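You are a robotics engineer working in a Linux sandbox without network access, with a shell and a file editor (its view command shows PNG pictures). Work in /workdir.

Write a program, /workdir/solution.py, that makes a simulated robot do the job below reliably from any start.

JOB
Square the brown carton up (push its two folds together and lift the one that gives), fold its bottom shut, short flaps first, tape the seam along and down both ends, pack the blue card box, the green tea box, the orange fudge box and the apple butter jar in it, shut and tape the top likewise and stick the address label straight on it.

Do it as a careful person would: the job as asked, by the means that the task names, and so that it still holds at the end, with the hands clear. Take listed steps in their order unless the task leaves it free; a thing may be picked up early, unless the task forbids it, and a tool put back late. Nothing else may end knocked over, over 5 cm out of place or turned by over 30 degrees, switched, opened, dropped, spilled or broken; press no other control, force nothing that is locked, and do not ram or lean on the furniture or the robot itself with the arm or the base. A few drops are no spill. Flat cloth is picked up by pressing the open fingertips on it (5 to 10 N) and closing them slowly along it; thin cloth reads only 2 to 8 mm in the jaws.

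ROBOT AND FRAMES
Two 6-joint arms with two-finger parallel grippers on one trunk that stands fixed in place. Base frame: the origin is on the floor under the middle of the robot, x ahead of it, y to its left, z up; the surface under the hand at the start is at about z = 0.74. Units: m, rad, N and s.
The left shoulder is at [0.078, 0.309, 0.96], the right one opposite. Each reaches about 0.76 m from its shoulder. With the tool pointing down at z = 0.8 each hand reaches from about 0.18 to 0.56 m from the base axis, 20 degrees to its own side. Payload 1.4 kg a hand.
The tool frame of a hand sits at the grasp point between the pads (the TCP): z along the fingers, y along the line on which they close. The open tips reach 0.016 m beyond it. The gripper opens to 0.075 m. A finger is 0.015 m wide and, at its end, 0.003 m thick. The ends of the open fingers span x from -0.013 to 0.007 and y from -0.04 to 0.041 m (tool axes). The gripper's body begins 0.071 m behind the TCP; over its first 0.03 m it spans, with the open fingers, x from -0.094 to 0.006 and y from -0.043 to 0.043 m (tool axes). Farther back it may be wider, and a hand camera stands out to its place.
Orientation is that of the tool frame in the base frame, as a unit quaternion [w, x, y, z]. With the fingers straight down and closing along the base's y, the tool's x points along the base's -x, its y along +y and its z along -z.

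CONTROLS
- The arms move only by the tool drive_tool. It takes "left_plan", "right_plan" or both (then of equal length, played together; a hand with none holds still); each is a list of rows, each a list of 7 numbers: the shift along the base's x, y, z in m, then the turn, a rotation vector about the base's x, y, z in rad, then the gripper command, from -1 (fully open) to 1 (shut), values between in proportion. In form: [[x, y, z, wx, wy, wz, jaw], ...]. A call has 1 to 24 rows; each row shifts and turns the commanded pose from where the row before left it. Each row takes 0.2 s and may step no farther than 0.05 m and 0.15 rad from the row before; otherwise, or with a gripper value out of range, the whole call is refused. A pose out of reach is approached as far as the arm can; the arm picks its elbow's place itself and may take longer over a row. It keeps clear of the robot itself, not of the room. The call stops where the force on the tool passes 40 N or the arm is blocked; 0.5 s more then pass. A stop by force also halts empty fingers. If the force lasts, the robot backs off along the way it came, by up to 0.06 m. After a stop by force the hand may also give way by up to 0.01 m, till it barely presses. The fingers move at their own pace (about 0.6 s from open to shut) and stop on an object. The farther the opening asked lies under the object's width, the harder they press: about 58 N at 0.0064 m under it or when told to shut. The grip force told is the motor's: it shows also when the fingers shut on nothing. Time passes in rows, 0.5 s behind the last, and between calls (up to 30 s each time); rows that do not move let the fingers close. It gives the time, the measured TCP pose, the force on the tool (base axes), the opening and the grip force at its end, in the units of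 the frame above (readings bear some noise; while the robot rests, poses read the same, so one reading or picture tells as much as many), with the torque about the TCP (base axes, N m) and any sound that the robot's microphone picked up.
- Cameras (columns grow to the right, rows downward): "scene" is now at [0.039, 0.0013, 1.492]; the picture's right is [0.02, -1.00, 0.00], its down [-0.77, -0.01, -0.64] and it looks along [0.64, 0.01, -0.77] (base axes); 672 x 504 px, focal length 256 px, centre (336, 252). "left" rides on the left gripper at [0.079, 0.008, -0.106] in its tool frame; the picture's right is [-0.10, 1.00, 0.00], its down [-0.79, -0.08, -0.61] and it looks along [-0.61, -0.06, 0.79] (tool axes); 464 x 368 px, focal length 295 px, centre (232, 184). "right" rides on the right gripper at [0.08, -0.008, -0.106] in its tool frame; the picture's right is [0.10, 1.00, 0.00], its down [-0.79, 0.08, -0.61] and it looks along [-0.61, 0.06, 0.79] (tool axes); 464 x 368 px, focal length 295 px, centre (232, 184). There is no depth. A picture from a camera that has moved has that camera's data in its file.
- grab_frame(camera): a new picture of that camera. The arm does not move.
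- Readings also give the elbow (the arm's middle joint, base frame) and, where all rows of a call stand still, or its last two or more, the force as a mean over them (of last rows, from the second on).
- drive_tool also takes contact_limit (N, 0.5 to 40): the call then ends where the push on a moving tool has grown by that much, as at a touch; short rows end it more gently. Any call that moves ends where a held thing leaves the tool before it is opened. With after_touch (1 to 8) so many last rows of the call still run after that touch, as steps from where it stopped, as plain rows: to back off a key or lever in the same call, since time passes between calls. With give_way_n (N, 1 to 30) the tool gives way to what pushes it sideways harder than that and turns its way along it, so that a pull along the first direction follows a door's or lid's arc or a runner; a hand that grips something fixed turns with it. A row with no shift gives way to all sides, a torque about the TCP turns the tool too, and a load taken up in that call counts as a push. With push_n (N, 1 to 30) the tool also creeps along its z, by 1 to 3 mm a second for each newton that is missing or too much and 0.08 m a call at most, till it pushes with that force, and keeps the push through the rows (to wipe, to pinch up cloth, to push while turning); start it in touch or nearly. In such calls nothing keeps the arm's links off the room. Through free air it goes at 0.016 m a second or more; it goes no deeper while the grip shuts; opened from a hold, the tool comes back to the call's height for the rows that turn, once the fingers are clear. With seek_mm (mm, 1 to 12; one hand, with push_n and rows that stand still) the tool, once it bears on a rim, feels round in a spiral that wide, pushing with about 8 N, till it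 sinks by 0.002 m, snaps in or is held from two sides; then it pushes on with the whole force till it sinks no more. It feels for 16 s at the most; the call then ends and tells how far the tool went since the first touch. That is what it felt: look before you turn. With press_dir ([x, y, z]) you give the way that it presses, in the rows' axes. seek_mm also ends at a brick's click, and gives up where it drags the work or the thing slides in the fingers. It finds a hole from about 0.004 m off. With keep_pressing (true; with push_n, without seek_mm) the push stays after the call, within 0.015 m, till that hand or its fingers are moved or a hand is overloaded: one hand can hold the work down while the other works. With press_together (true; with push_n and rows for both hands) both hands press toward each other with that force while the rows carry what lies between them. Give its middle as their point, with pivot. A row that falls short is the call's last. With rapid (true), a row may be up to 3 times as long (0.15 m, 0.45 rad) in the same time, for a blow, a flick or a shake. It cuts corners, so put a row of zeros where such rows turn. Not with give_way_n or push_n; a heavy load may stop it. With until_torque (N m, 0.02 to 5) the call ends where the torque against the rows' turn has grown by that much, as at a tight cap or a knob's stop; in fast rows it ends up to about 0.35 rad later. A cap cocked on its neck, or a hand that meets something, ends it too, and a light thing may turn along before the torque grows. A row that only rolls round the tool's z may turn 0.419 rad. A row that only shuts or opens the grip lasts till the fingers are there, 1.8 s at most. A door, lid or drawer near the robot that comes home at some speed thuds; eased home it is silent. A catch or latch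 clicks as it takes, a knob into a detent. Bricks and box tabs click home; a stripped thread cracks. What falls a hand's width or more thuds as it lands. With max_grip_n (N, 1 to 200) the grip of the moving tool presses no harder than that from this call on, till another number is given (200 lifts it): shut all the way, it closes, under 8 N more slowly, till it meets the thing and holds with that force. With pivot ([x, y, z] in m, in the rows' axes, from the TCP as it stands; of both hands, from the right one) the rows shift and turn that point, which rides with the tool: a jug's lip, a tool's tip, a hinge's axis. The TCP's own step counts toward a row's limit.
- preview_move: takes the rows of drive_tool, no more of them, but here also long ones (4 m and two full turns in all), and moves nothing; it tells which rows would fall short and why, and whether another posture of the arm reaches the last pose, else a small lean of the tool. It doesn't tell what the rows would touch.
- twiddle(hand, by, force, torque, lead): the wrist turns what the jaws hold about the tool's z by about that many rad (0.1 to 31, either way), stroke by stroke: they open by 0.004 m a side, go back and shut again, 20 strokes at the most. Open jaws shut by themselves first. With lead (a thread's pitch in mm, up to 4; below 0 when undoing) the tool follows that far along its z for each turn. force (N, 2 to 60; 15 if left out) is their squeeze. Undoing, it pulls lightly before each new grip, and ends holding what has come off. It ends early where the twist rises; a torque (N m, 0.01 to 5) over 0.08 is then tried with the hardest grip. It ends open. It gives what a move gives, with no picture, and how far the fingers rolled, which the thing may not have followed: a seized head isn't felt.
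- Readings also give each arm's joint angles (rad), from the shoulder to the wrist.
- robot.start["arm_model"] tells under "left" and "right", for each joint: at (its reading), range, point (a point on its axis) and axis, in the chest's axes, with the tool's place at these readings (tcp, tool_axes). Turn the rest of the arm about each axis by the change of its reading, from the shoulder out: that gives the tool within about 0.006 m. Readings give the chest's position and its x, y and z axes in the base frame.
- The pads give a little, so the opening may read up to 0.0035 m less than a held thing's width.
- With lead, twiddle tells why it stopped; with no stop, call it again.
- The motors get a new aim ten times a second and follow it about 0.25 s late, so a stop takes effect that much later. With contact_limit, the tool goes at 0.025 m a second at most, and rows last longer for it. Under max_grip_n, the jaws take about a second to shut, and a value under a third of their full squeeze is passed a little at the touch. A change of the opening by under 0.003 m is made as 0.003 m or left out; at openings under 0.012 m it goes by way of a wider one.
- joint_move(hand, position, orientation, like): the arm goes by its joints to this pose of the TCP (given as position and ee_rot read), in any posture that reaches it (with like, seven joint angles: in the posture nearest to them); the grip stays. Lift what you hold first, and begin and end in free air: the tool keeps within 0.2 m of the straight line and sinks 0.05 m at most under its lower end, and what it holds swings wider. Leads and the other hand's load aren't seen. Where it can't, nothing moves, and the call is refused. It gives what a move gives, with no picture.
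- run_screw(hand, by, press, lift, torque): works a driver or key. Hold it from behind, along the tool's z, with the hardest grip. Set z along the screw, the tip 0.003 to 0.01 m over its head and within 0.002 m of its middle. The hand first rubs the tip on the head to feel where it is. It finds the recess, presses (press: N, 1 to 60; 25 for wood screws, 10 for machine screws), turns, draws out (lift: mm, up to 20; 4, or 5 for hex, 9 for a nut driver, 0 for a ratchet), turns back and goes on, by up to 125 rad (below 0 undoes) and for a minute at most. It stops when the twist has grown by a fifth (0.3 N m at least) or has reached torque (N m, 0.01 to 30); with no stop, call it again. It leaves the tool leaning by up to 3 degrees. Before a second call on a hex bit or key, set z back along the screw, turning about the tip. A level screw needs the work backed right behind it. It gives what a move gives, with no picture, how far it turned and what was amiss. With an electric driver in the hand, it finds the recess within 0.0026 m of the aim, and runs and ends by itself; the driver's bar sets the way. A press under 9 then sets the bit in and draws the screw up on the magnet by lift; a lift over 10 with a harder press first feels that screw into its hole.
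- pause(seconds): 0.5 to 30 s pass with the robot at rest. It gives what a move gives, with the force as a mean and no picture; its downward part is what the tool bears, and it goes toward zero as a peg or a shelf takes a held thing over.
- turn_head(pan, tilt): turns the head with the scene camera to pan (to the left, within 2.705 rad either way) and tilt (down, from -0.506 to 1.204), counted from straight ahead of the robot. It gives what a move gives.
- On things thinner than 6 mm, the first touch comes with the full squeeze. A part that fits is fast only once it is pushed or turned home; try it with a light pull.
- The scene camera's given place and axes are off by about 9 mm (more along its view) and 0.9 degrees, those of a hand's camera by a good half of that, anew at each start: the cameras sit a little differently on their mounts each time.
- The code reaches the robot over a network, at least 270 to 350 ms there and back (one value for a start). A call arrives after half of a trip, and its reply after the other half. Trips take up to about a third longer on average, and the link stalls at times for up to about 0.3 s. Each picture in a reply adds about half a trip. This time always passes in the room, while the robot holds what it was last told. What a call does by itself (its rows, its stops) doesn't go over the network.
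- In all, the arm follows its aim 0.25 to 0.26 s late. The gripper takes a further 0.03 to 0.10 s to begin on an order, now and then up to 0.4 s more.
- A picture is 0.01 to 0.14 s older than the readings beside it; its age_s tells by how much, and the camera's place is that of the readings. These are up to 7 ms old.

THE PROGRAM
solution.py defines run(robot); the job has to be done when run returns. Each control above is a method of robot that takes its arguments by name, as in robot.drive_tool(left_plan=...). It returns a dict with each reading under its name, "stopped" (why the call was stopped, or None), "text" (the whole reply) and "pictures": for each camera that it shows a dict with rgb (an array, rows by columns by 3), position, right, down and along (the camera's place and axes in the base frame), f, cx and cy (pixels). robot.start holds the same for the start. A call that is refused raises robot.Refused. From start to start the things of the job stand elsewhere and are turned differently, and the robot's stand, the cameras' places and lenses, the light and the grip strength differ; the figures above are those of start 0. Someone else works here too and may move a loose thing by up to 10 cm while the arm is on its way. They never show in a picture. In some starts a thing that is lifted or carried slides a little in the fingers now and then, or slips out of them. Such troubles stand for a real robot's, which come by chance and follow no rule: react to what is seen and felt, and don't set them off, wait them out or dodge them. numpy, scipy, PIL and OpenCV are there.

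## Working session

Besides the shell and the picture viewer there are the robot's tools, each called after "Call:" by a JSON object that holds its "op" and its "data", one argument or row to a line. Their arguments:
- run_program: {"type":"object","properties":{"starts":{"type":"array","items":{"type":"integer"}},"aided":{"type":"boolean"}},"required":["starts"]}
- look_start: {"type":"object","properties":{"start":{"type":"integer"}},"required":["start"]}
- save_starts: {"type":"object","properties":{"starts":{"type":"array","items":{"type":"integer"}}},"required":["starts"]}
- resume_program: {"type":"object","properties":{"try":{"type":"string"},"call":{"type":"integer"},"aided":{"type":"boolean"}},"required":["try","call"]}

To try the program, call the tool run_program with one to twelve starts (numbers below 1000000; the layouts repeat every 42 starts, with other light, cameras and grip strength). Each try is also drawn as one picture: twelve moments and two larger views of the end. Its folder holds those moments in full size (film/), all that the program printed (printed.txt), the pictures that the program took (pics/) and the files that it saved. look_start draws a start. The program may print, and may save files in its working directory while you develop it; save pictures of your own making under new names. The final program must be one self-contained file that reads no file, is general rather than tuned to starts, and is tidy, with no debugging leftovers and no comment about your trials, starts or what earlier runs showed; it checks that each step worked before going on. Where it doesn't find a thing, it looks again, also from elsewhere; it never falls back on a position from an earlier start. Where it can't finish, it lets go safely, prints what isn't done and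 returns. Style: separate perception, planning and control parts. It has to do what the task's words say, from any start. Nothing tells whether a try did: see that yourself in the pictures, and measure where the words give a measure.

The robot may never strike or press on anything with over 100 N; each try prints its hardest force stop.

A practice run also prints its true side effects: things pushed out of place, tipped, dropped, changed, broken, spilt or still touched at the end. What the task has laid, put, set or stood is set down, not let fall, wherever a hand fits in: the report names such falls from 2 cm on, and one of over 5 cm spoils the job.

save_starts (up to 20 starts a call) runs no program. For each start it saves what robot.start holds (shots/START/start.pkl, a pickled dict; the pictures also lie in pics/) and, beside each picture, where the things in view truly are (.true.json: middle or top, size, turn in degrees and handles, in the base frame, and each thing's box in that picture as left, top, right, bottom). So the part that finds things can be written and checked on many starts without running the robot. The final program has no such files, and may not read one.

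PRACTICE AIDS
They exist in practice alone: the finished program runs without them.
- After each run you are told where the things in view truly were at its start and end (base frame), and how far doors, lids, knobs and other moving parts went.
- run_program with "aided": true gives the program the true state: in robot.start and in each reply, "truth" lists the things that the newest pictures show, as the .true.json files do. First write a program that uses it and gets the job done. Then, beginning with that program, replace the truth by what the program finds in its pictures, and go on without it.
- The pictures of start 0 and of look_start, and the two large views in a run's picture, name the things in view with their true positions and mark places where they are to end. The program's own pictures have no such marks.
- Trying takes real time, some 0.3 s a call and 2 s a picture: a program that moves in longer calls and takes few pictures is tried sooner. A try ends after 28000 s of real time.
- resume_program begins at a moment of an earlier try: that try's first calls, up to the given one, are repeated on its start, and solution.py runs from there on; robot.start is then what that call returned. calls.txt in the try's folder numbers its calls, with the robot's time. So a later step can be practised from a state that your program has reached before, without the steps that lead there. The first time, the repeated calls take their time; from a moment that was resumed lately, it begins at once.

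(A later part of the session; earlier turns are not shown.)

```bash
cd /workdir && cat src/40_perception.py; cat t_per.py; cat t_lay.py
```

```text
# ======================================================================================
# Perception
# ======================================================================================

def ramp(values, zero, one):
    return np.clip((values - zero) / (one - zero), 0, 1)


def filled(likeness):
    """The likeness with the print on its patches taken as part of them."""
    patches = cv2.morphologyEx(np.uint8(likeness > 0.5), cv2.MORPH_CLOSE, np.ones((3, 3)))
    cv2.drawContours(patches, cv2.findContours(patches, cv2.RETR_EXTERNAL, cv2.CHAIN_APPROX_SIMPLE)[0], -1, 1, -1)
    return np.maximum(likeness, cv2.erode(patches, np.ones((3, 3))))


@dataclass
class Camera(Frame):
    focal: float
    centre: np.ndarray

    @staticmethod
    def of(picture):
        return Camera(V(*picture['position']), np.c_[picture['right'], picture['down'], picture['along']],
                      picture['f'], V(picture['cx'], picture['cy']) - 0.5)

    def adjusted(self, errors):
        """The camera shifted and turned in its own axes."""
        return replace(self, origin=self.place(errors[:3]), axes=self.axes @ turn_of(errors[3:6]))

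    def project(self, points):
        local = self.local(points)
        return self.centre + self.focal * local[..., :2] / np.maximum(local[..., 2:], 0.02)

    def ground(self, pixels, z=TABLE_Z):
        u, v = np.moveaxis((pixels - self.centre) / self.focal, -1, 0)
        rays = self.along(u, v, 1)
        return self.origin + rays * ((z - self.origin[2]) / np.minimum(rays[..., 2:], -1e-3))


class View(Camera):
    """One picture, with its camera and with its colours told relative to the table's."""

    def __init__(self, camera, rgb):
        super().__init__(camera.origin, camera.axes, camera.focal, camera.centre)
        rgb = np.asarray(rgb, np.float32)
        self.shape = rgb.shape[:2]
        self.hidden = np.zeros(self.shape, bool)
        sample = rgb[self.mask([BASE.box((0.3, -0.6, TABLE_Z), (0.6, 0.35, TABLE_Z)).corners()])]
        sample = sample if len(sample) > 500 else rgb.reshape(-1, 3)
        pale = sample[sample.max(1) < 1.4 * sample.min(1) + 2]
        pale = pale if len(pale) > 100 else sample
        self.tone = rgb / np.median(pale[pale.mean(1) >= np.percentile(pale.mean(1), 50)], 0)
        self.light = self.tone.mean(2)
        self.tint = -np.diff(np.log(self.tone + 0.03))

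    def read(self, image, points):
        """The values of an image where the points are seen."""
        u, v = np.moveaxis(np.clip(self.project(points) + 0.5, 0, V(*self.shape[::-1]) - 1).astype(int), -1, 0)
        return image[v, u]

    def draw(self, canvas, hulls, value=1, corner=0, zoom=1):
        for hull in hulls:
            pixels = np.clip((self.project(hull) - corner + 0.5) * zoom - 0.5, -9000, 9000)
            cv2.fillConvexPoly(canvas, cv2.convexHull(np.int32(np.round(pixels * 16))), value, shift=4)

    def mask(self, hulls, grow=0):
        canvas = np.zeros(self.shape, np.uint8)
        self.draw(canvas, hulls)
        return cv2.dilate(canvas, np.ones((2 * grow + 1,) * 2)) > 0

    def hide(self, centres, radii):
        """Mark what the given balls cover as not seen."""
        canvas = np.zeros(self.shape, np.uint8)
        rim = np.c_[disc(1, 0)[:, :2], np.zeros(16)] @ self.axes.T
        self.draw(canvas, [centre + rim * (1.1 * radius + 0.007) for centre, radius in zip(centres, radii)
                           if (centre - self.origin) @ self.axes[:, 2] > radius + 0.03])
        self.hidden |= cv2.morphologyEx(canvas, cv2.MORPH_CLOSE, np.ones((7, 7))) > 0

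    def brown(self):
        return ramp(self.tint.sum(-1), 0.1, 0.32)

    def dark(self):
        """Black, or a dark bluish grey, but not a shadow."""
        bluish = ramp(self.light, 0.7, 0.5) * ramp(self.tint.sum(-1), -0.02, -0.1)
        return np.maximum(ramp(self.light, 0.38, 0.26), bluish) * ramp(length(self.tint), 0.45, 0.3)

    def pale(self):
        return ramp(length(self.tint), 0.2, 0.1) * ramp(self.light, 0.4, 0.6)

    def red(self):
        return ramp(self.tint[..., 0] - np.abs(self.tint[..., 1]), 0.15, 0.45)

    def tinted(self, tint, spread, least):
        """How much each pixel has the hue of a tint, and at least the given share of its strength."""
        tint = V(*tint)
        share = self.tint @ tint / np.dot(tint, tint)
        askew = length(self.tint - share[..., None] * tint) / length(tint)
        return (ramp(share, least - 0.12, least + 0.12)
                * ramp(askew / np.maximum(share, 0.3), spread + 0.1, spread - 0.1))

    def plain(self):
        """Where the picture is bright and of one colour for some way round."""
        smooth, window = cv2.GaussianBlur(np.float32(self.tone), (0, 0), 1.2), np.ones((19, 19))
        spread = (cv2.dilate(smooth, window) - cv2.erode(smooth, window)).max(-1)
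        return (spread < 0.3 * self.light) & (self.light > 0.4) & ~self.hidden

    def blobs(self, likeness, z, smallest):
        """Places on a level of the patches that are alike, the largest first."""
        found = cv2.morphologyEx(np.uint8((likeness > 0.5) & ~self.hidden), cv2.MORPH_CLOSE, np.ones((3, 3)))
        _, _, stats, centres = cv2.connectedComponentsWithStats(found)
        places = self.ground(centres[1:], z)
        areas = stats[1:, cv2.CC_STAT_AREA] * (length(places - self.origin) / self.focal) ** 2
        return [places[i] for i in np.argsort(-areas) if areas[i] > smallest]


class Fit:
    """Fits the outline of a thing to evidence that is 1 on it, -1 off it and 0 where unknown."""

    def __init__(self, view, evidence, things, margin=0.05):
        self.view = view
        points = np.vstack([hull for thing in things for hull in thing.hulls()])
        pixels = view.project(points)
        pad = margin * view.focal / length(points.mean(0) - view.origin)
        size = V(*view.shape[::-1])
        self.corner = np.clip(pixels.min(0) - pad, 0, size - 2).astype(int)
        (u0, v0), (u1, v1) = self.corner, np.clip(pixels.max(0) + pad, self.corner + 2, size).astype(int)
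        self.zoom = int(np.clip(500 / max(u1 - u0, v1 - v0), 1, 5))
        crop = cv2.GaussianBlur(np.float32(np.where(view.hidden, 0, evidence)[v0:v1, u0:u1]), (0, 0), 0.9)
        self.evidence = cv2.resize(crop, None, fx=self.zoom, fy=self.zoom, interpolation=cv2.INTER_LINEAR)

    def outline(self, thing):
        canvas = np.zeros(self.evidence.shape, np.uint8)
        self.view.draw(canvas, thing.hulls(), 1, self.corner, self.zoom)
        self.view.draw(canvas, thing.holes(), 0, self.corner, self.zoom)
        return canvas

    def score(self, thing):
        """Evidence within the outline, in pixels."""
        canvas = self.outline(thing)
        return cv2.mean(self.evidence, canvas)[0] * cv2.countNonZero(canvas) / self.zoom ** 2

    def quality(self, thing):
        """Mean evidence within the outline, and the share of a band round it that speaks against it."""
        canvas = self.outline(thing)
        inner, outer = (cv2.dilate(canvas, np.ones((2 * n * self.zoom + 1,) * 2)) for n in (1, 4))
        return cv2.mean(self.evidence, canvas)[0], cv2.mean(np.maximum(self.evidence, 0), outer - inner)[0]

    def refine(self, guesses, steps, keep=3, stiffness=0.0, rounds=5):
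        """Climb from the best guesses by steps in the named fields, which halve each round."""
        names, sizes = list(steps), V(*steps.values())
        random = np.random.default_rng(0)
        results = []
        for guess in sorted(guesses, key=self.score, reverse=True)[:keep]:
            start = V(*[getattr(guess, name) for name in names])

            def varied(offset):
                return replace(guess, **dict(zip(names, start + offset * sizes)))

            def merit(offset):
                return self.score(varied(offset)) - np.sum(stiffness * offset ** 2)
            best = np.zeros(len(names))
            top = merit(best)
            for scale in 0.5 ** np.arange(rounds):
                for _ in range(12):
                    before = top
                    mixed = random.normal(size=(len(names), len(names))) / np.sqrt(len(names))
                    for move in np.vstack([np.eye(len(names)), mixed]) * scale:
                        for trial in (best + move, best - move):
                            if (value := merit(trial)) > top:
                                best, top = trial, value
                                break
                    if top < before + 0.05:
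                        break
            results.append((top, varied(best)))
        return max(results, key=lambda result: result[0])[1]


PLACE = dict(x=0.008, y=0.008, yaw=6)


def find_table(view):
    guesses = [Table(x, y, 0) for x in np.arange(0.1, 0.4, 0.05) for y in np.arange(-0.5, 0.2, 0.05)]
    fit = Fit(view, 2 * filled(view.pale()) - 1, guesses)
    table = fit.refine(guesses, dict(x=0.02, y=0.02, yaw=2), keep=1, rounds=4)
    return table if fit.quality(table)[0] > 0.2 else None


def find_leaflet(view, table):
    evidence = np.where(view.mask(table.hulls(), 1), 0, 2 * filled(view.pale() * (view.light > 0.65)) - 1)
    guesses = [Leaflet(x, y, 0) for x in np.arange(0.45, 0.85, 0.03) for y in np.arange(-0.6, 0.3, 0.04)]
    leaflet = Fit(view, evidence, guesses).refine(guesses, PLACE)
    fit = Fit(view, evidence, [leaflet])
    leaflet = fit.refine([leaflet], PLACE)
    return leaflet if fit.quality(leaflet)[0] > 0.1 else None


def find_by_colour(view, likeness, model, height, yaws, allowed, offsets=(NIL,)):
    """The best fit of a model at the patches that have its colour."""
    found = []
    for place in [p for p in view.blobs(likeness, height, 4e-4) if allowed(p)][:4]:
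        guesses = [replace(model, x=x, y=y, yaw=yaw) for yaw in yaws for offset in offsets
                   for x, y, _ in [place - Rz(yaw) @ offset]]
        fit = Fit(view, 2 * likeness - 1, guesses)
        thing = fit.refine(guesses, PLACE)
        inside, around = fit.quality(thing)
        found.append((inside - 2 * around, thing))
    quality, thing = max(found, key=lambda pair: pair[0], default=(0, None))
    return thing if quality > 0.2 else None


def find_good(view, good, allowed):
    likeness = filled(view.tinted(good.tint, *good.tolerance))
    yaws = [0] if good.round else range(0, 180, 15)
    return find_by_colour(view, likeness, good, good.z + 0.8 * good.size[2], yaws, allowed)


def find_feeder(view, allowed):
    offsets = [V(x, y, 0) for x in (-0.015, 0, 0.015) for y in (-0.015, 0, 0.015)]
    return find_by_colour(view, view.dark(), Feeder(0, 0, 0), TABLE_Z + 0.06, range(-75, 76, 15), allowed, offsets)


def find_gun(view, allowed):
    return find_by_colour(view, filled(view.red()), Gun(0, 0, 0), TABLE_Z + 0.05, range(-90, 91, 15), allowed,
                          [Gun.ROLL, Gun(0, 0, 0).handle().origin * (1, 1, 0)])


def find_fingertip(view, empty, pose, reach):
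    """Pixel of the shut fingers' tip, within reach of where it should be, against a view without them."""
    zoom, radius = 5, 9
    expected = view.project(pose.place(TIP))
    corner, size = np.round(expected).astype(int) - radius - reach, 2 * (radius + reach) + 1
    if corner.min() < 0 or (corner + size > view.shape[::-1]).any():
        return None
    window = np.s_[corner[1]:corner[1] + size, corner[0]:corner[0] + size]
    now, before = view.tone[window], empty.tone[window]
    hulls = [pose.place(hull) for hull in SHUT_FINGERS]
    beside = ~view.mask(hulls, 2)[window]
    change = np.float32(length(now - before * np.median(now[beside] / (before[beside] + 1e-3), 0)))
    cover = ramp(change / np.maximum(cv2.dilate(change, np.ones((7, 7))), 0.2), 0.15, 0.7)
    cover = cv2.resize(np.float32(cover), None, fx=zoom, fy=zoom, interpolation=cv2.INTER_LINEAR)
    shape = np.zeros(cover.shape, np.uint8)
    view.draw(shape, hulls, 1, corner, zoom)
    margin = reach * zoom
    shape = cv2.GaussianBlur(np.float32(shape), (0, 0), 0.6 * zoom)[margin:-margin, margin:-margin]
    middle = len(shape) // 2
    weight = cv2.circle(np.zeros_like(shape), (middle, middle), middle, 1, -1)
    misfit, _, shift, _ = cv2.minMaxLoc(cv2.matchTemplate(cover, shape, cv2.TM_SQDIFF, mask=weight))
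    shift = (V(*shift) - margin) / zoom
    good = misfit < 0.25 * (shape * weight).sum() and np.abs(shift).max() < reach
    return expected + shift if good else None


class Calibration:
    """Errors of the scene camera's mount and of the arms, from fingertips seen in pictures.

    The unknowns are of unit spread. With the tool straight down in front of its shoulder, an arm's
    TCP is nearly where it is read, whatever the errors of its joints.
    """

    MOUNT = np.r_[0.006, 0.006, 0.009, np.radians([0.6] * 3)]
    ZEROS = np.radians([0.4, 0.15, 0.15, 2.4, 1.2, 2.7])
    PLACE, NOISE = 0.0015, 0.55

    def __init__(self):
        self.unknowns, self.covariance = np.zeros(24), np.eye(24)
        self.sightings = []
        self.levers = {}
        for arm in ARMS:
            arm.errors = np.zeros(9)
            self.levers[arm] = arm.jacobian(arm.solve(V(0.33, 0.3 * arm.side, 0.95), DOWN)[0], NIL)

    def camera(self, camera, unknowns=None):
        return camera.adjusted(self.MOUNT * (self.unknowns if unknowns is None else unknowns)[:6])

    def errors(self, arm, unknowns):
        own = unknowns[6:15] if arm is LEFT else unknowns[15:]
        zeros = self.ZEROS * own[:6]
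        return np.r_[zeros, self.PLACE * own[6:] - zeros @ self.levers[arm]]

    def pixel(self, unknowns, camera, arm, joints):
        tcp, turn = arm.chain(joints, self.errors(arm, unknowns))[:2]
        return self.camera(camera, unknowns).project(tcp + turn @ TIP)

    def doubt(self, *sighting):
        """Covariance of the pixel at which a fingertip should be seen."""
        centre = self.pixel(self.unknowns, *sighting)
        slopes = np.stack([self.pixel(self.unknowns + step, *sighting) - centre
                           for step in 0.01 * np.eye(24)], -1) / 0.01
        return slopes @ self.covariance @ np.swapaxes(slopes, -1, -2) + self.NOISE ** 2 * np.eye(2)

    def add(self, pixel, *sighting):
        self.sightings.append((pixel, sighting))

        def residuals(unknowns):
            misses = np.ravel([self.pixel(unknowns, *seen) - at for at, seen in self.sightings])
            return np.r_[unknowns, 2.5 * np.arcsinh(misses / self.NOISE / 2.5)]
        solution = least_squares(residuals, self.unknowns)
        self.unknowns, self.covariance = solution.x, np.linalg.inv(solution.jac.T @ solution.jac)
        for arm in ARMS:
            arm.errors = self.errors(arm, self.unknowns)


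from dv import *
from core import *
import time
np.set_printoptions(precision=3,suppress=True,linewidth=200)
ims=[]
for n,L in logs('054'):
    t0=time.time(); v=View(L[0]['pic']); T={}
    for e in L: T.update(e['T'])
    v.hidden|=v.mask([PLATFORM.corners()],2)
    for a in ARMS: v.hide(*a.balls(Arm.PARKED))
    tb=find_table(v); lf=find_leaflet(v,tb); ok=lambda p:tb.inset(p)>0 and p[0]<.75
    th=[tb,lf]
    ok=lambda p:tb.inset(p)>0 and not v.mask(lf.hulls())[tuple(v.project(p).astype(int)[::-1])]
    th+=[find_good(v,g,ok) for g in GOODS]+[find_feeder(v,ok),find_gun(v,ok)]
    ev=np.where(v.mask(tb.hulls()),2*v.brown()-1,-v.pale()); ev[v.mask([b.corners() for t in th[1:] if t for b in t.boxes()],1)&(ev>0)]=0
    gs=[Carton(x,y,yaw) for x in np.arange(.25,.56,.04) for y in np.arange(-.35,.05,.04) for yaw in(-30,-10,10,30)]
    c=Fit(v,ev,gs).refine(gs,PLACE,keep=1); c=Fit(v,ev,[c]).refine([c],PLACE); th.append(c)
    im=cv2.resize(L[0]['pic']['rgb'],None,fx=2,fy=2,interpolation=cv2.INTER_CUBIC); im[cv2.resize(np.uint8(v.hidden),None,fx=2,fy=2)>0]//=2
    for t in th:
        if t:
            for h in t.hulls(): cv2.polylines(im,[cv2.convexHull(np.int32((v.project(h)+.5)*2*16-8))],True,(0,255,255),1,cv2.LINE_AA,4)
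    ims.append(cv2.resize(im[140:740,300:1280],None,fx=.5,fy=.5,interpolation=cv2.INTER_AREA))
    print(n,'%.1fs'%(time.time()-t0),'table',np.array([tb.x,tb.yaw,tb.y]),'leaf',lf and np.array([lf.x-tb.x,lf.y,lf.yaw]),'gun',th[7] and np.array([th[7].x,th[7].y,th[7].yaw]),[t is not None for t in th].count(False))
    pickle.dump((th,T),open(f'/tmp/th{n}.pkl','wb'))
mont(ims,3)
from dv import *
from core import *
import json
LAY={}
for n in range(42):
    S=pickle.load(open(f'shots/{n}/start.pkl','rb')); p=S['pictures']['scene']; v=View(Camera.of(p),p['rgb'])
    T={t['name']:t for f in glob.glob(f'shots/{n}/pics/*.true.json') for t in json.load(open(f))['things']}
    v.hidden|=v.mask([PLATFORM.corners()],2)
    for a in ARMS: v.hide(*a.balls(joints(S,a),.075)); c,r=a.balls(joints(S,a)); v.hide(c[-10:],r[-10:]*1.4)
    tb=find_table(v); lf=find_leaflet(v,tb)
    if 'leaflet' in T: t=T['leaflet']; c=V(*t['centre'])-Rz(t['yaw']+90)@V(.082,0,0); lf=Leaflet(c[0],c[1],t['yaw']+90)
    if 'red tape gun' in T: t=T['red tape gun']; c=V(*t['centre'])+Rz(t['yaw'])@V(.1405,-.0495,0); gun=Gun(c[0],c[1],t['yaw'])
    else: gun=find_gun(v,lambda p:tb.inset(p)>0 and p[1]<-.3)
    t=T['address label']; c=V(*t['centre'])+Rz(t['yaw']+90)@V(.026,0,0); fd=Feeder(c[0],c[1],t['yaw']+90)
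    I=T['brown carton inside']; yaw=I['yaw']+90; c=V(*I['top'])+Rz(yaw)@V(.045,0,0); ct=Carton(c[0],c[1],yaw)
    G=[replace(g,x=T[g.name]['centre'][0],y=T[g.name]['centre'][1],yaw=T[g.name]['yaw']) for g in GOODS]
    f=lambda t:'   -   -   -' if t is None else '%3.0f %3.0f %3.0f'%(t.x*100,t.y*100,t.yaw)
    print('%2d T'%n,f(tb),'|L',f(lf),'*' if 'leaflet' in T else ' ','|F',f(fd),'|G',f(gun),'*' if 'red tape gun' in T else ' ','|C',f(ct))
    LAY[n]=[None if t is None else (t.x,t.y,t.yaw) for t in(tb,lf,fd,gun,ct,*G)]
pickle.dump(LAY,open('layouts.pkl','wb'))
```

```bash
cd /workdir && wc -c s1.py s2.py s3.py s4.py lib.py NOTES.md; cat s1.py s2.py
```

```text
 2887 s1.py
 3111 s2.py
 7261 s3.py
 2125 s4.py
12432 lib.py
10318 NOTES.md
38134 total
def pin(b):
    o,W=flat_pose(b); P=lambda x,y,z:o+W@V(x,y,z)
    RR=W@Rx(22)@DOWN; RL=W@Ry(-25)@Rz(-90)@Ry(-10)@DOWN; e=-.131; yp=-.02
    b.go2(T(P(e-.015,yp,.05),RL,1),T(P(e+.025,-.295,.05),RR,1))
    b.go2(b.ff(L,T(P(e-.015,yp,0),RL),[0,0,-4]),b.ff(Rr,T(P(e+.025,-.295,0),RR),[0,0,-3]),step=0.01)
    z=b.tip(L)[2]-.74
    b.fine(L,T(P(e-.008,yp,z+.006),RL),w=V(.3,.3,1))
    for i in range(4): b.go(L,b.cmd[L][0]+W@V(.005,0,.6*(.74+z+.006-b.tip(L)[2])),step=0.002,quiet=1)
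    p=b.tip(L)
    b.go(L,*b.ff(L,T([p[0],p[1],.74+z+.003],RL),W@V(1,0,-10)),step=0.004)
def square(b):
    o,W=flat_pose(b); P=lambda x,y,z:o+W@V(x,y,z); RR=W@Rx(22)@DOWN; e=-.131
    def tip(th):
        a=np.radians(th); c=P(e+.02+np.clip(th-100,0,30)*.002,-.11-.16*np.cos(a)-.0035*np.sin(a),.0035+.16*np.sin(a)-.0035*np.cos(a))
        k=np.clip((th-100)/30,0,1); c=c+W@(V(0,-.002,-.012)*(1-k)+k*.015*V(0,np.cos(a),-np.sin(a))); c[2]=max(c[2],.74)
        return c
    b.go(Rr,*T(P(e+.02,-.283,-.002),RR),step=0.004)
    b.go(Rr,*b.ff(Rr,T(P(e+.02,-.268,-.001),RR),W@V(0,6,0)),step=0.004); b.pic(Rr); b.show(L)
    dy=(W.T@(b.tip(Rr)-o))[1]+.272; print('dy',dy); o=o+W@V(0,dy,0)
    arc=lambda ts:b.rows({Rr:b.path(Rr,[b.ff(Rr,T(tip(t),RR),W@V(0,np.interp(t,[0,20,60],[6,5,1.5]),0)) for t in ts],step=.008)})
    arc([2,5,8,12,16,22]); b.pic('scene'); b.tr(); b.show(Rr)
    assert any(t['now']>10 for t in b.r['truth'] if t['name'].endswith(('left wall','right wall')))
    arc(range(25,141,5))
    b.note(b.robot.pause(seconds=6)); box_pose(b)
    b.rows({Rr:b.path(Rr,[T(tip(t),RR) for t in range(135,70,-5)],step=.02)})
    b.go(Rr,*T(b.tip(Rr)+W@V(0,-.03,.03),RR))
    b.go(L,b.p(L)+[0,0,.003],b.R(L),step=.01); b.go(L,b.p(L)+W@V(-.02,0,.03));b.go(L,b.p(L)+W@V(0,0,.18))
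    box_pose(b)
def slide(b,to):
    o,W=flat_pose(b); R=Rx(10)@DOWN; p=o+W@V(0,-.08,.012); d=V(*to,.74)-o
    b.go(Rr,*T(p+[0,0,.03],R,1),quiet=1)
    b.go(Rr,*b.ff(Rr,T(p,R),[0,0,-4]),step=0.01,quiet=1)
    b.go(Rr,*b.ff(Rr,T(p+d,R),2*d/np.linalg.norm(d)+[0,0,-4]),step=0.01,quiet=1)
    b.go(Rr,*T(p+d+[0,0,.04],R),quiet=1); b.go(Rr,*T([.35,-.45,.86],R),quiet=1)
def side_R(W,sg,roll,inw=55,lean=15):
    return W@Ry(-lean)@Rx(-sg*inw)@Rz(roll)@DOWN
def flip(b,to,F=7,r0=55):
    c,R=box_pose(b); ay=R[:,1]*np.sign(R[1,1]); ay[2]=0; ay/=np.linalg.norm(ay); W=np.c_[np.cross(ay,[0,0,1]),ay,[0,0,1]]
    def hands(c,d,roll,F=0):
        o=[]
        for h,sg in((L,1),(Rr,-1)):
            t=T(c+W@V(0,sg*(.1135+.003+d),0),side_R(W,sg,sg*roll),1)
            o.append(b.ff(h,t,W@V(0,-sg*F,0)))
        return o
    b.go2(*hands(c+[0,0,.16],.04,-r0)); b.go2(*hands(c,.03,-r0)); b.go2(*hands(c,0,-r0),step=.008)
    b.go2(*hands(c,0,-r0,F),step=.008)
    top=V(*to,.74+.175); b.go2(*hands(top,0,-r0,F),step=.015); box_pose(b)
    for r in np.linspace(-r0,r0,3)[1:]: b.go2(*hands(top,0,r,F),astep=.1); box_pose(b)
    return hands
def flipP(b,h,to,gam=25,cam=1,yaw=0):
    sg=1 if h==L else -1
    c,R=box_pose(b); ay=R[:,1]*np.sign(R[1,1]); ay[2]=0; ay/=np.linalg.norm(ay); W=np.c_[np.cross(ay,[0,0,1]),ay,[0,0,1]]
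    piv=V(c[0],c[1],.74)+W@V(.131,0,0)
    def pose(phi,piv,W,off=0,jaw=None,back=0):
        Rb=W@Ry(phi); Rp=W@Ry(max(phi,30)); R=Rp@Rz(-sg*gam)@Ry(-90)@Rz(90*sg*cam)@DOWN
        edge=piv+Rb@V(-.262,0,.165)
        return (edge+Rp@V(.012-back,0,off),R,jaw)
    b.go(h,*pose(0,piv,W,.02,-1,.07)); b.go(h,*pose(0,piv,W,.025,-1),step=.015)
    b.rows({h:b.path(h,[pose(f,piv,W,.036,-1) for f in range(0,31,5)],step=.015)}); box_pose(b)
    b.rows({h:b.path(h,[pose(30,piv,W,.036*(1-k),-1+2*k) for k in np.linspace(0,1,9)],n=1)}); b.show(h); box_pose(b)
    up=V(0,0,.012)
    b.rows({h:b.path(h,[pose(f,piv+(V(*to,.74)-W@V(.083,0,0)-piv)*(f-30)/60+up,W,0,1) for f in range(35,91,5)],step=.02)}); b.show(h); box_pose(b)
    b.go(h,b.cmd[h][0]-up,step=.005); box_pose(b)
    b.grip(h,0); b.go(h,b.cmd[h][0]+[-.004,0,.035],Ry(-12)@b.cmd[h][1]); box_pose(b)
def stand_pose(b):
    c,R=box_pose(b); ay=R[:,1]*np.sign(R[1,1]); ay[2]=0; ay/=np.linalg.norm(ay); W=np.c_[np.cross(ay,[0,0,1]),ay,[0,0,1]]
    return c+V(0,0,.051),W
def shorts(b,end=150,r=.06):
    c,W=stand_pose(b)
    def tip(h,th,off=.005,F=0):
        sg=1 if h==L else -1; a=np.radians(th)
        t=T(c+W@V(.02*min(1,max(th,0)/90),sg*(.1117-r*np.sin(a)+off*np.cos(a)),-.004+r*np.cos(a)+off*np.sin(a)),W@Ry(-15)@Rx(-sg*np.interp(th,[0,90,150],[50,38,20]))@Rz(-sg*90)@DOWN,1)
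        return b.ff(h,t,W@V(0,-sg*np.cos(a),-np.sin(a))*F)
    for h,sg in((L,1),(Rr,-1)): b.go(h,*T(c+W@V(0,sg*.15,.11),tip(h,0)[1],1),quiet=1)
    b.go2(tip(L,0,.02),tip(Rr,0,.02))
    for ths in(range(-5,91,5),range(95,end+1,5)):
        b.rows({h:b.path(h,[tip(h,t,F=np.interp(t,[0,20,150],[0,2.5,8])) for t in ths],n=1) for h in ARM}); b.show(L); b.show(Rr); box_pose(b)
    b.note(b.robot.pause(seconds=6))
    b.rows({h:b.path(h,[tip(h,t) for t in range(end,60,-10)],n=1) for h in ARM}); box_pose(b)
    b.go2(*[T(c+W@V(0,sg*.11,.11),tip(h,0)[1],1) for h,sg in((L,1),(Rr,-1))]); box_pose(b)
def longs(b):
    c,W=stand_pose(b)
    RR={L:W@Ry(-30)@Rx(-45)@Rz(-90)@DOWN,Rr:W@Ry(-22)@Rx(40)@Rz(70)@DOWN}
    def tip(h,th,r=.06,off=.005):
        sg=-1 if h==L else 1; a=np.radians(th)
        return T(c+W@V(sg*(.0817-r*np.sin(a)+off*np.cos(a)),sg*.006*np.cos(a)-sg*.02*np.sin(a)**2,r*np.cos(a)+off*np.sin(a)),RR[h],1),W@V(-sg*np.cos(a),0,-np.sin(a))*np.interp(th,[-5,5,90],[0,2.8,6])
    b.go2(T(c+W@V(-.11,.03,.11),RR[L],1),T(c+W@V(.10,0,.10),RR[Rr],1))
    b.go2(tip(L,0,.04,.02)[0],tip(Rr,0,off=.02)[0])
    b.go(L,*b.ff(L,tip(L,0,.04,.003)[0],W@V(1,0,0)),step=.005)
    b.follow({Rr:[tip(Rr,t) for t in range(-10,91,5)]},every=3,log=True); box_pose(b)
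    b.go(Rr,*b.ff(Rr,tip(Rr,90)[0],V(0,0,-12)),step=.005)
    b.go(L,*tip(L,0,.066,.012)[0],step=.01)
    b.follow({L:[tip(L,t,.064) for t in range(-10,91,5)]},every=3,log=True); box_pose(b); b.show(L); b.show(Rr)
    b.note(b.robot.pause(seconds=10))
    b.go2(*[(b.p(h)+[0,0,.07],RR[h]) for h in(L,Rr)],step=.01); box_pose(b)
```

```bash
cd /workdir && cat s3.py s4.py
```

```text
def gunR(s,el):
    e=np.radians(el); z=V(0,0,1); u=-(np.cos(e)*s+np.sin(e)*z); v=-np.sin(e)*s+np.cos(e)*z; return np.c_[u,v,np.cross(u,v)]
GP=V(-.197,.0325,-.004); GR=Ry(-8)@Rz(180)@DOWN
def gun_t(p,R,jaw=1): return (p+R@GP,R@GR,jaw)
ROLLER=-GR.T@GP
def gun_truth(b):
    for t in b.r['truth']:
        if 'tape' in t['name']: print('  ',{k:v for k,v in t.items() if k not in('box','foot_top_z')})
def look(b,h,at,d,R):
    o=V(.08,0,-.106); al=V(-.61,0,.79)
    b.go(h,V(*at)-R@(o+al*d),R,quiet=1); return b.pic(h)
def pick_gun(b,hp,yaw):
    p=V(*hp)+Rz(yaw)@V(.034,0,0); R=Rz(24)@GR
    b.go(Rr,p+[0,0,.12],Rz(110)@Ry(-8)@Rz(180)@DOWN,-1,quiet=1)
    b.go(Rr,p+[0,0,.08],R,-1); b.fine(Rr,(p+[0,0,-.004],R,-1)); b.grip(Rr,1); b.show(Rr); b.grip(Rr,-.3); b.grip(Rr,1)
    b.pic('scene'); gun_truth(b)
    b.go(Rr,p+[0,0,.10],R,step=.015); b.pic('scene'); gun_truth(b)

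GLOAD=(4.5,GR.T@(V(-.155,.05,0)-GP))
def roller(b): return b.p(Rr)+b.R(Rr)@ROLLER
def hold_flaps(b,c,W,y=.06):
    R=W@Rx(-48)@Rz(-90)@DOWN; j=-.45
    b.go(L,*T(c+W@V(0,y+.06,.10),R,j),quiet=1); b.go(L,*T(c+W@V(0,y,.05),R,j),quiet=1)
    b.rows({L:b.path(L,[b.ff(L,T(c+W@V(0,y,z),R,j),[0,0,-F]) for z,F in((.03,3),(.015,9),(.002,17))],step=.006)}); b.show(L)
def gmove(b,c,W,pts,**kw):
    s=W[:,1]
    b.rows({Rr:b.path(Rr,[b.ff(Rr,gun_t(c+W@V(0,y,z),gunR(s,el)),W@V(0,fy,fz),at=ROLLER) for y,z,el,fy,fz in pts],**{'step':.008,'astep':.05,**kw})})
    u=W.T@(b.R(Rr)@GR.T)[:,0]
    print('%.0fs roller'%b.r['time'],np.round(W.T@(roller(b)-c)*1000).astype(int),'want',pts[-1][:3],'el %.0f'%np.degrees(np.arctan2(-u[2],-u[1])),'F',np.round(W.T@b.F(Rr),1))
def turn(b,to,yaw):
    c,W=stand_pose(b); y0=np.degrees(np.arctan2(W[1,0],W[0,0])); RR={L:Ry(-15)@Rx(-50)@DOWN,Rr:Ry(-15)@Rx(50)@DOWN}
    def hands(c,W,d,z,F=0): return [b.ff(h,T(c+W@V(0,sg*(.1135+d),z),RR[h],1),W@V(0,-sg*F,0)) for h,sg in((L,1),(Rr,-1))]
    b.go2(*hands(c,W,.05,.06)); b.go2(*hands(c,W,.02,-.06)); b.go2(*hands(c,W,0,-.06,3),step=.008)
    c=V(*to,c[2]); b.go2(*hands(c,Rz(yaw),.002,-.06,3),step=.005); b.go2(*hands(c,Rz(yaw),.03,-.05)); b.go2(*hands(c,Rz(yaw),.06,.08)); box_pose(b)
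def true_roller(b):
    t=[t for t in b.r['truth'] if t['name']=='red tape gun'][0]; G=b.R(Rr)@GR.T
    d=V(*t['centre'])-t['handles'][0]; a=G@V(.0935,.017,0); G=rotv(np.cross(a,d)/np.linalg.norm(a)/np.linalg.norm(d))@G
    return V(*t['centre'])+G@V(.1405,-.0495,0),G
def rep(b,pic=True):
    cc,W=stand_pose(b); p,G=true_roller(b); u=W.T@G[:,0]
    print('   true',np.round(W.T@(p-cc)*1000).astype(int),'el %.0f'%np.degrees(np.arctan2(-u[2],-u[1])),'w',np.round(W.T@G[:,2],2))
    ex=[t for t in b.r['truth'] if 'tape' in t['name'] and 'gun' not in t['name']]
    if ex: print(ex)
    return p-roller(b)
def gfollow(b,c,W,pts,X,every=2,seg=.008):
    """pts: y,z,el,normal angle (0=+y,-90=down),force"""
    P=[]
    for a,e in zip(pts,pts[1:]):
        a,e=V(*a),V(*e); n=int(max(np.linalg.norm((e-a)[:2])/seg,abs(e[2]-a[2])/3))+1; P+=[a+(e-a)*k/n for k in range(1,n+1)]
    for i in range(0,len(P),every):
        rows=[]
        for y,z,el,na,F in P[i:i+every]:
            n=W@V(0,np.cos(np.radians(na)),np.sin(np.radians(na))); p=c+W@V(0,y,z)
            rows.append(b.ff(Rr,gun_t(p,gunR(W[:,1],el)),n*F+X,at=ROLLER))
        b.rows({Rr:b.path(Rr,rows,step=.04)})
        e=p-roller(b)
        if F>0: e-=n*(e@n)
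        K=b.stiff(Rr,ROLLER)
        if F>0:
            B=np.c_[W[:,0],np.cross(W[:,0],n)]; Kt=B.T@K@B; X=X+.6*B@Kt@B.T@e
        else: X=X+.6*K@e
        X*=min(1,6/np.linalg.norm(X))
    print('%.0fs roller'%b.r['time'],np.round(W.T@(roller(b)-c)*1000).astype(int),'want',pts[-1][:3],'X',np.round(W.T@X,1))
    return X
def gfollow(b,c,W,pts,X,every=2,seg=.007,log=False):
    """pts: y,z,el,normal angle (0=+y,-90=down),force"""
    P=[]
    for a,e in zip(pts,pts[1:]):
        a,e=V(*a),V(*e); n=int(max(np.linalg.norm((e-a)[:2])/seg,abs(e[2]-a[2])/3,abs(e[4]-a[4])/1.5))+1; P+=[a+(e-a)*k/n for k in range(1,n+1)]
    for i in range(0,len(P),every):
        rows=[]
        for y,z,el,na,F in P[i:i+every]:
            n=W@V(0,np.cos(np.radians(na)),np.sin(np.radians(na))); p=c+W@V(0,y,z)
            if F>0: p=p+n*np.clip((roller(b)-p)@n,-.015,.015); X=X-n*(X@n)
            rows.append(b.ff(Rr,gun_t(p,gunR(W[:,1],el)),n*F+X,at=ROLLER))
        r=b.rows({Rr:b.path(Rr,rows,step=.04)})
        e=p-roller(b); K=b.stiff(Rr,ROLLER)
        if F>0:
            B=np.c_[W[:,0],np.cross(W[:,0],n)]; X=X+.6*B@np.linalg.solve(B.T@np.linalg.inv(K)@B,B.T@e)
        else: X=X+.6*K@e
        X*=min(1,5/np.linalg.norm(X))
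        if log: print(np.round(W.T@(roller(b)-c)*1000).astype(int)[1:],'%.0f'%el,r.get('heard') or '',end='; ')
    print('%.0fs roller'%b.r['time'],np.round(W.T@(roller(b)-c)*1000).astype(int),'X',np.round(W.T@X,1))
    return X
def turn(b,to,yaw):
    c,W=stand_pose(b); y0=np.degrees(np.arctan2(W[1,0],W[0,0]))
    def hands(c,y,d,z,F=0):
        W=Rz(y); return [b.ff(h,T(c+W@V(0,sg*(.1135+d),z),Rz(y*.6)@Ry(-15)@Rx(-50*sg)@DOWN,1),W@V(0,-sg*F,0)) for h,sg in((L,1),(Rr,-1))]
    b.go2(*hands(c,y0,.05,.06)); b.go2(*hands(c,y0,.02,-.06)); b.go2(*hands(c,y0,0,-.06,3),step=.008)
    e=V(*to,c[2]); P=[hands(c+(e-c)*k,y0+(yaw-y0)*k,.002,-.06,3) for k in np.linspace(0,1,25)[1:]]
    b.rows({L:[p[0] for p in P],Rr:[p[1] for p in P]})
    b.go2(*hands(e,yaw,.03,-.05)); b.go2(*hands(e,yaw,.03,.04)); box_pose(b)
gb=np.array([(0,0,0,.028),(-.05,.02,0,.03),(-.117,.056,0,.062)]+[(u,.0325,0,.02) for u in(-.19,-.23,-.28)])
def gunballs(c,W,pts):
    out=[];mm=9
    for y,z,el in pts:
        p=c+W@V(0,y,z); G=gunR(W[:,1],el); t=gun_t(p,G); q,m=aik(Rr,t[0],t[1]); mm=min(mm,m)
        A=arm_balls(Rr,q,.022); out+=[A,np.c_[p+gb[:,:3]@G.T,gb[:,3]]]; mm=min(mm,plat_clear(A)*10)
    return np.vstack(out),mm
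def search(c,W,B,tips,gap=0):
    res=[]
    for tp in tips:
      for az in range(0,360,15):
        for tilt in(0,15,30,45,60):
          for roll in range(0,360,30):
            R=W@Rz(az)@Ry(tilt)@Rz(roll)@DOWN; t=T(c+W@V(*tp),R); q,m=aik(L,t[0],R)
            if m<.2: continue
            A=arm_balls(L,q,gap)
            if (A[16:,2]-A[16:,3]).min()<c[2]+.005: continue
            res.append((min(ball_dist(A,B),plat_clear(A)),round(float(m),2),tp,az,tilt,roll))
    res.sort(key=lambda r:-r[0]); return res[:3]
def gfollow(b,c,W,pts,X,every=2,seg=.007,track=None):
    """pts: y,z,el,Fy,Fz ; track: axis (1|2) whose nominal is the measured place"""
    P=[]
    for a,e in zip(pts,pts[1:]):
        a,e=V(*a),V(*e); n=int(max(np.linalg.norm((e-a)[:2])/seg,abs(e[2]-a[2])/3,np.abs(e-a)[3:].max()/1.5))+1; P+=[a+(e-a)*k/n for k in range(1,n+1)]
    for i in range(0,len(P),every):
        rows=[]; m=W.T@(roller(b)-c)
        for y,z,el,fy,fz in P[i:i+every]:
            p=V(0,y,z); F=V(0,fy,fz)
            if track: p[track]+=np.clip(m[track]-p[track],-.02,.02)
            X=X*(F==0); rows.append(b.ff(Rr,gun_t(c+W@p,gunR(W[:,1],el)),W@(F+X),at=ROLLER))
        r=b.rows({Rr:b.path(Rr,rows,step=.04)})
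        m=W.T@(roller(b)-c); C=W.T@np.linalg.inv(b.stiff(Rr,ROLLER))@W; k=F==0
        X[k]+=.6*np.linalg.solve(C[k][:,k],(p-m)[k]); X=np.clip(X,-3,3)
        print(np.round(m*1000).astype(int)[1:],r.get('heard') or '',end='; ')
    print('X',np.round(X,1))
    return X
def padR(W,sg,al,lean,flip):
    """open hand whose outer finger's pad edge meets the end wall on side sg; returns R and the contact point in the tool frame"""
    R=W@Ry(-lean)@Rx(-sg*al)@Rz(flip)@DOWN
    return R,V(0,np.sign((R.T@W[:,1])[1])*sg*.0375,.014)
def tumble_path(c,W,d=.022,back=-.09):
    g=V(-.1668+d,0,.184-d); out=[]
    for phi in range(0,91,5):
        e=np.interp(phi,[0,45],[.0834,back]); out.append(V(c[0],c[1],.74)+W@(V(e,0,0)+Ry(phi)@g))
    return np.array(out)
def pad_search(c,W,h):
    sg=1 if h==L else -1; P=tumble_path(c,W)+W@V(0,sg*.1135,0); res=[]
    for al in(25,30,35,40,50):
        for lean in range(-30,61,10):
            for flip in(0,180):
                R,at=padR(W,sg,al,lean,flip); q,m=aik(h,P-R@at,np.broadcast_to(R,(len(P),3,3))); res.append((round(float(m.min()),2),al,lean,flip))
    return sorted(res)[::-1]
def tumble(b,to,yaw,F=5,d=.022):
    c,W0=stand_pose(b); y0=np.degrees(np.arctan2(W0[1,0],W0[0,0])); g=V(-.1668+d,0,.184-d); foot=V(c[0],c[1],.74)
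    LEAN={L:10,Rr:48}
    def hands(p,y,out=0,F=0):
        o={}; W=Rz(y)
        for h,sg in((L,1),(Rr,-1)):
            R,at=padR(W,sg,35,LEAN[h],0); o[h]=b.ff(h,(p+W@V(0,sg*(.1135+out),0)-R@at,R,-1),W@V(0,-sg*F,0)+[0,0,.13*F],at=at)
        return o
    p0=foot+W0@(V(.0834,0,0)+g)
    for h in ARM: b.jgo(h,hands(p0+[0,0,.05],y0,.03)[h])
    b.go2(*hands(p0,y0,.015).values(),step=.02); b.go2(*hands(p0,y0,0).values(),step=.008); b.go2(*hands(p0,y0,0,F).values(),step=.006); box_pose(b)
    def seg(phis):
        P=[]
        for phi in phis:
            k=np.clip(phi/45,0,1); y=y0+(yaw-y0)*k; e=(foot+W0@V(.0834,0,0))*(1-k)+k*(V(*to,.74)+Rz(yaw)@V(-.09,0,0))
            P.append(hands(e+Rz(y)@Ry(phi)@g+[0,0,np.interp(phi,[0,15,40,50,85,90],[0,.01,.01,-.003,-.003,0])],y,0,F))
        b.rows({h:[p[h] for p in P] for h in ARM}); b.show(L); b.show(Rr); box_pose(b)
        return e+Rz(y)@Ry(phi)@g
    seg(np.arange(2,25,2)); seg(np.arange(26,47,2)); seg(np.arange(48,69,2.5)); p=seg(np.arange(70,91,2.5))
    b.go2(*hands(p,yaw,.015).values(),step=.01); b.go2(*hands(p+[0,0,.05],yaw,.03).values()); box_pose(b)
```

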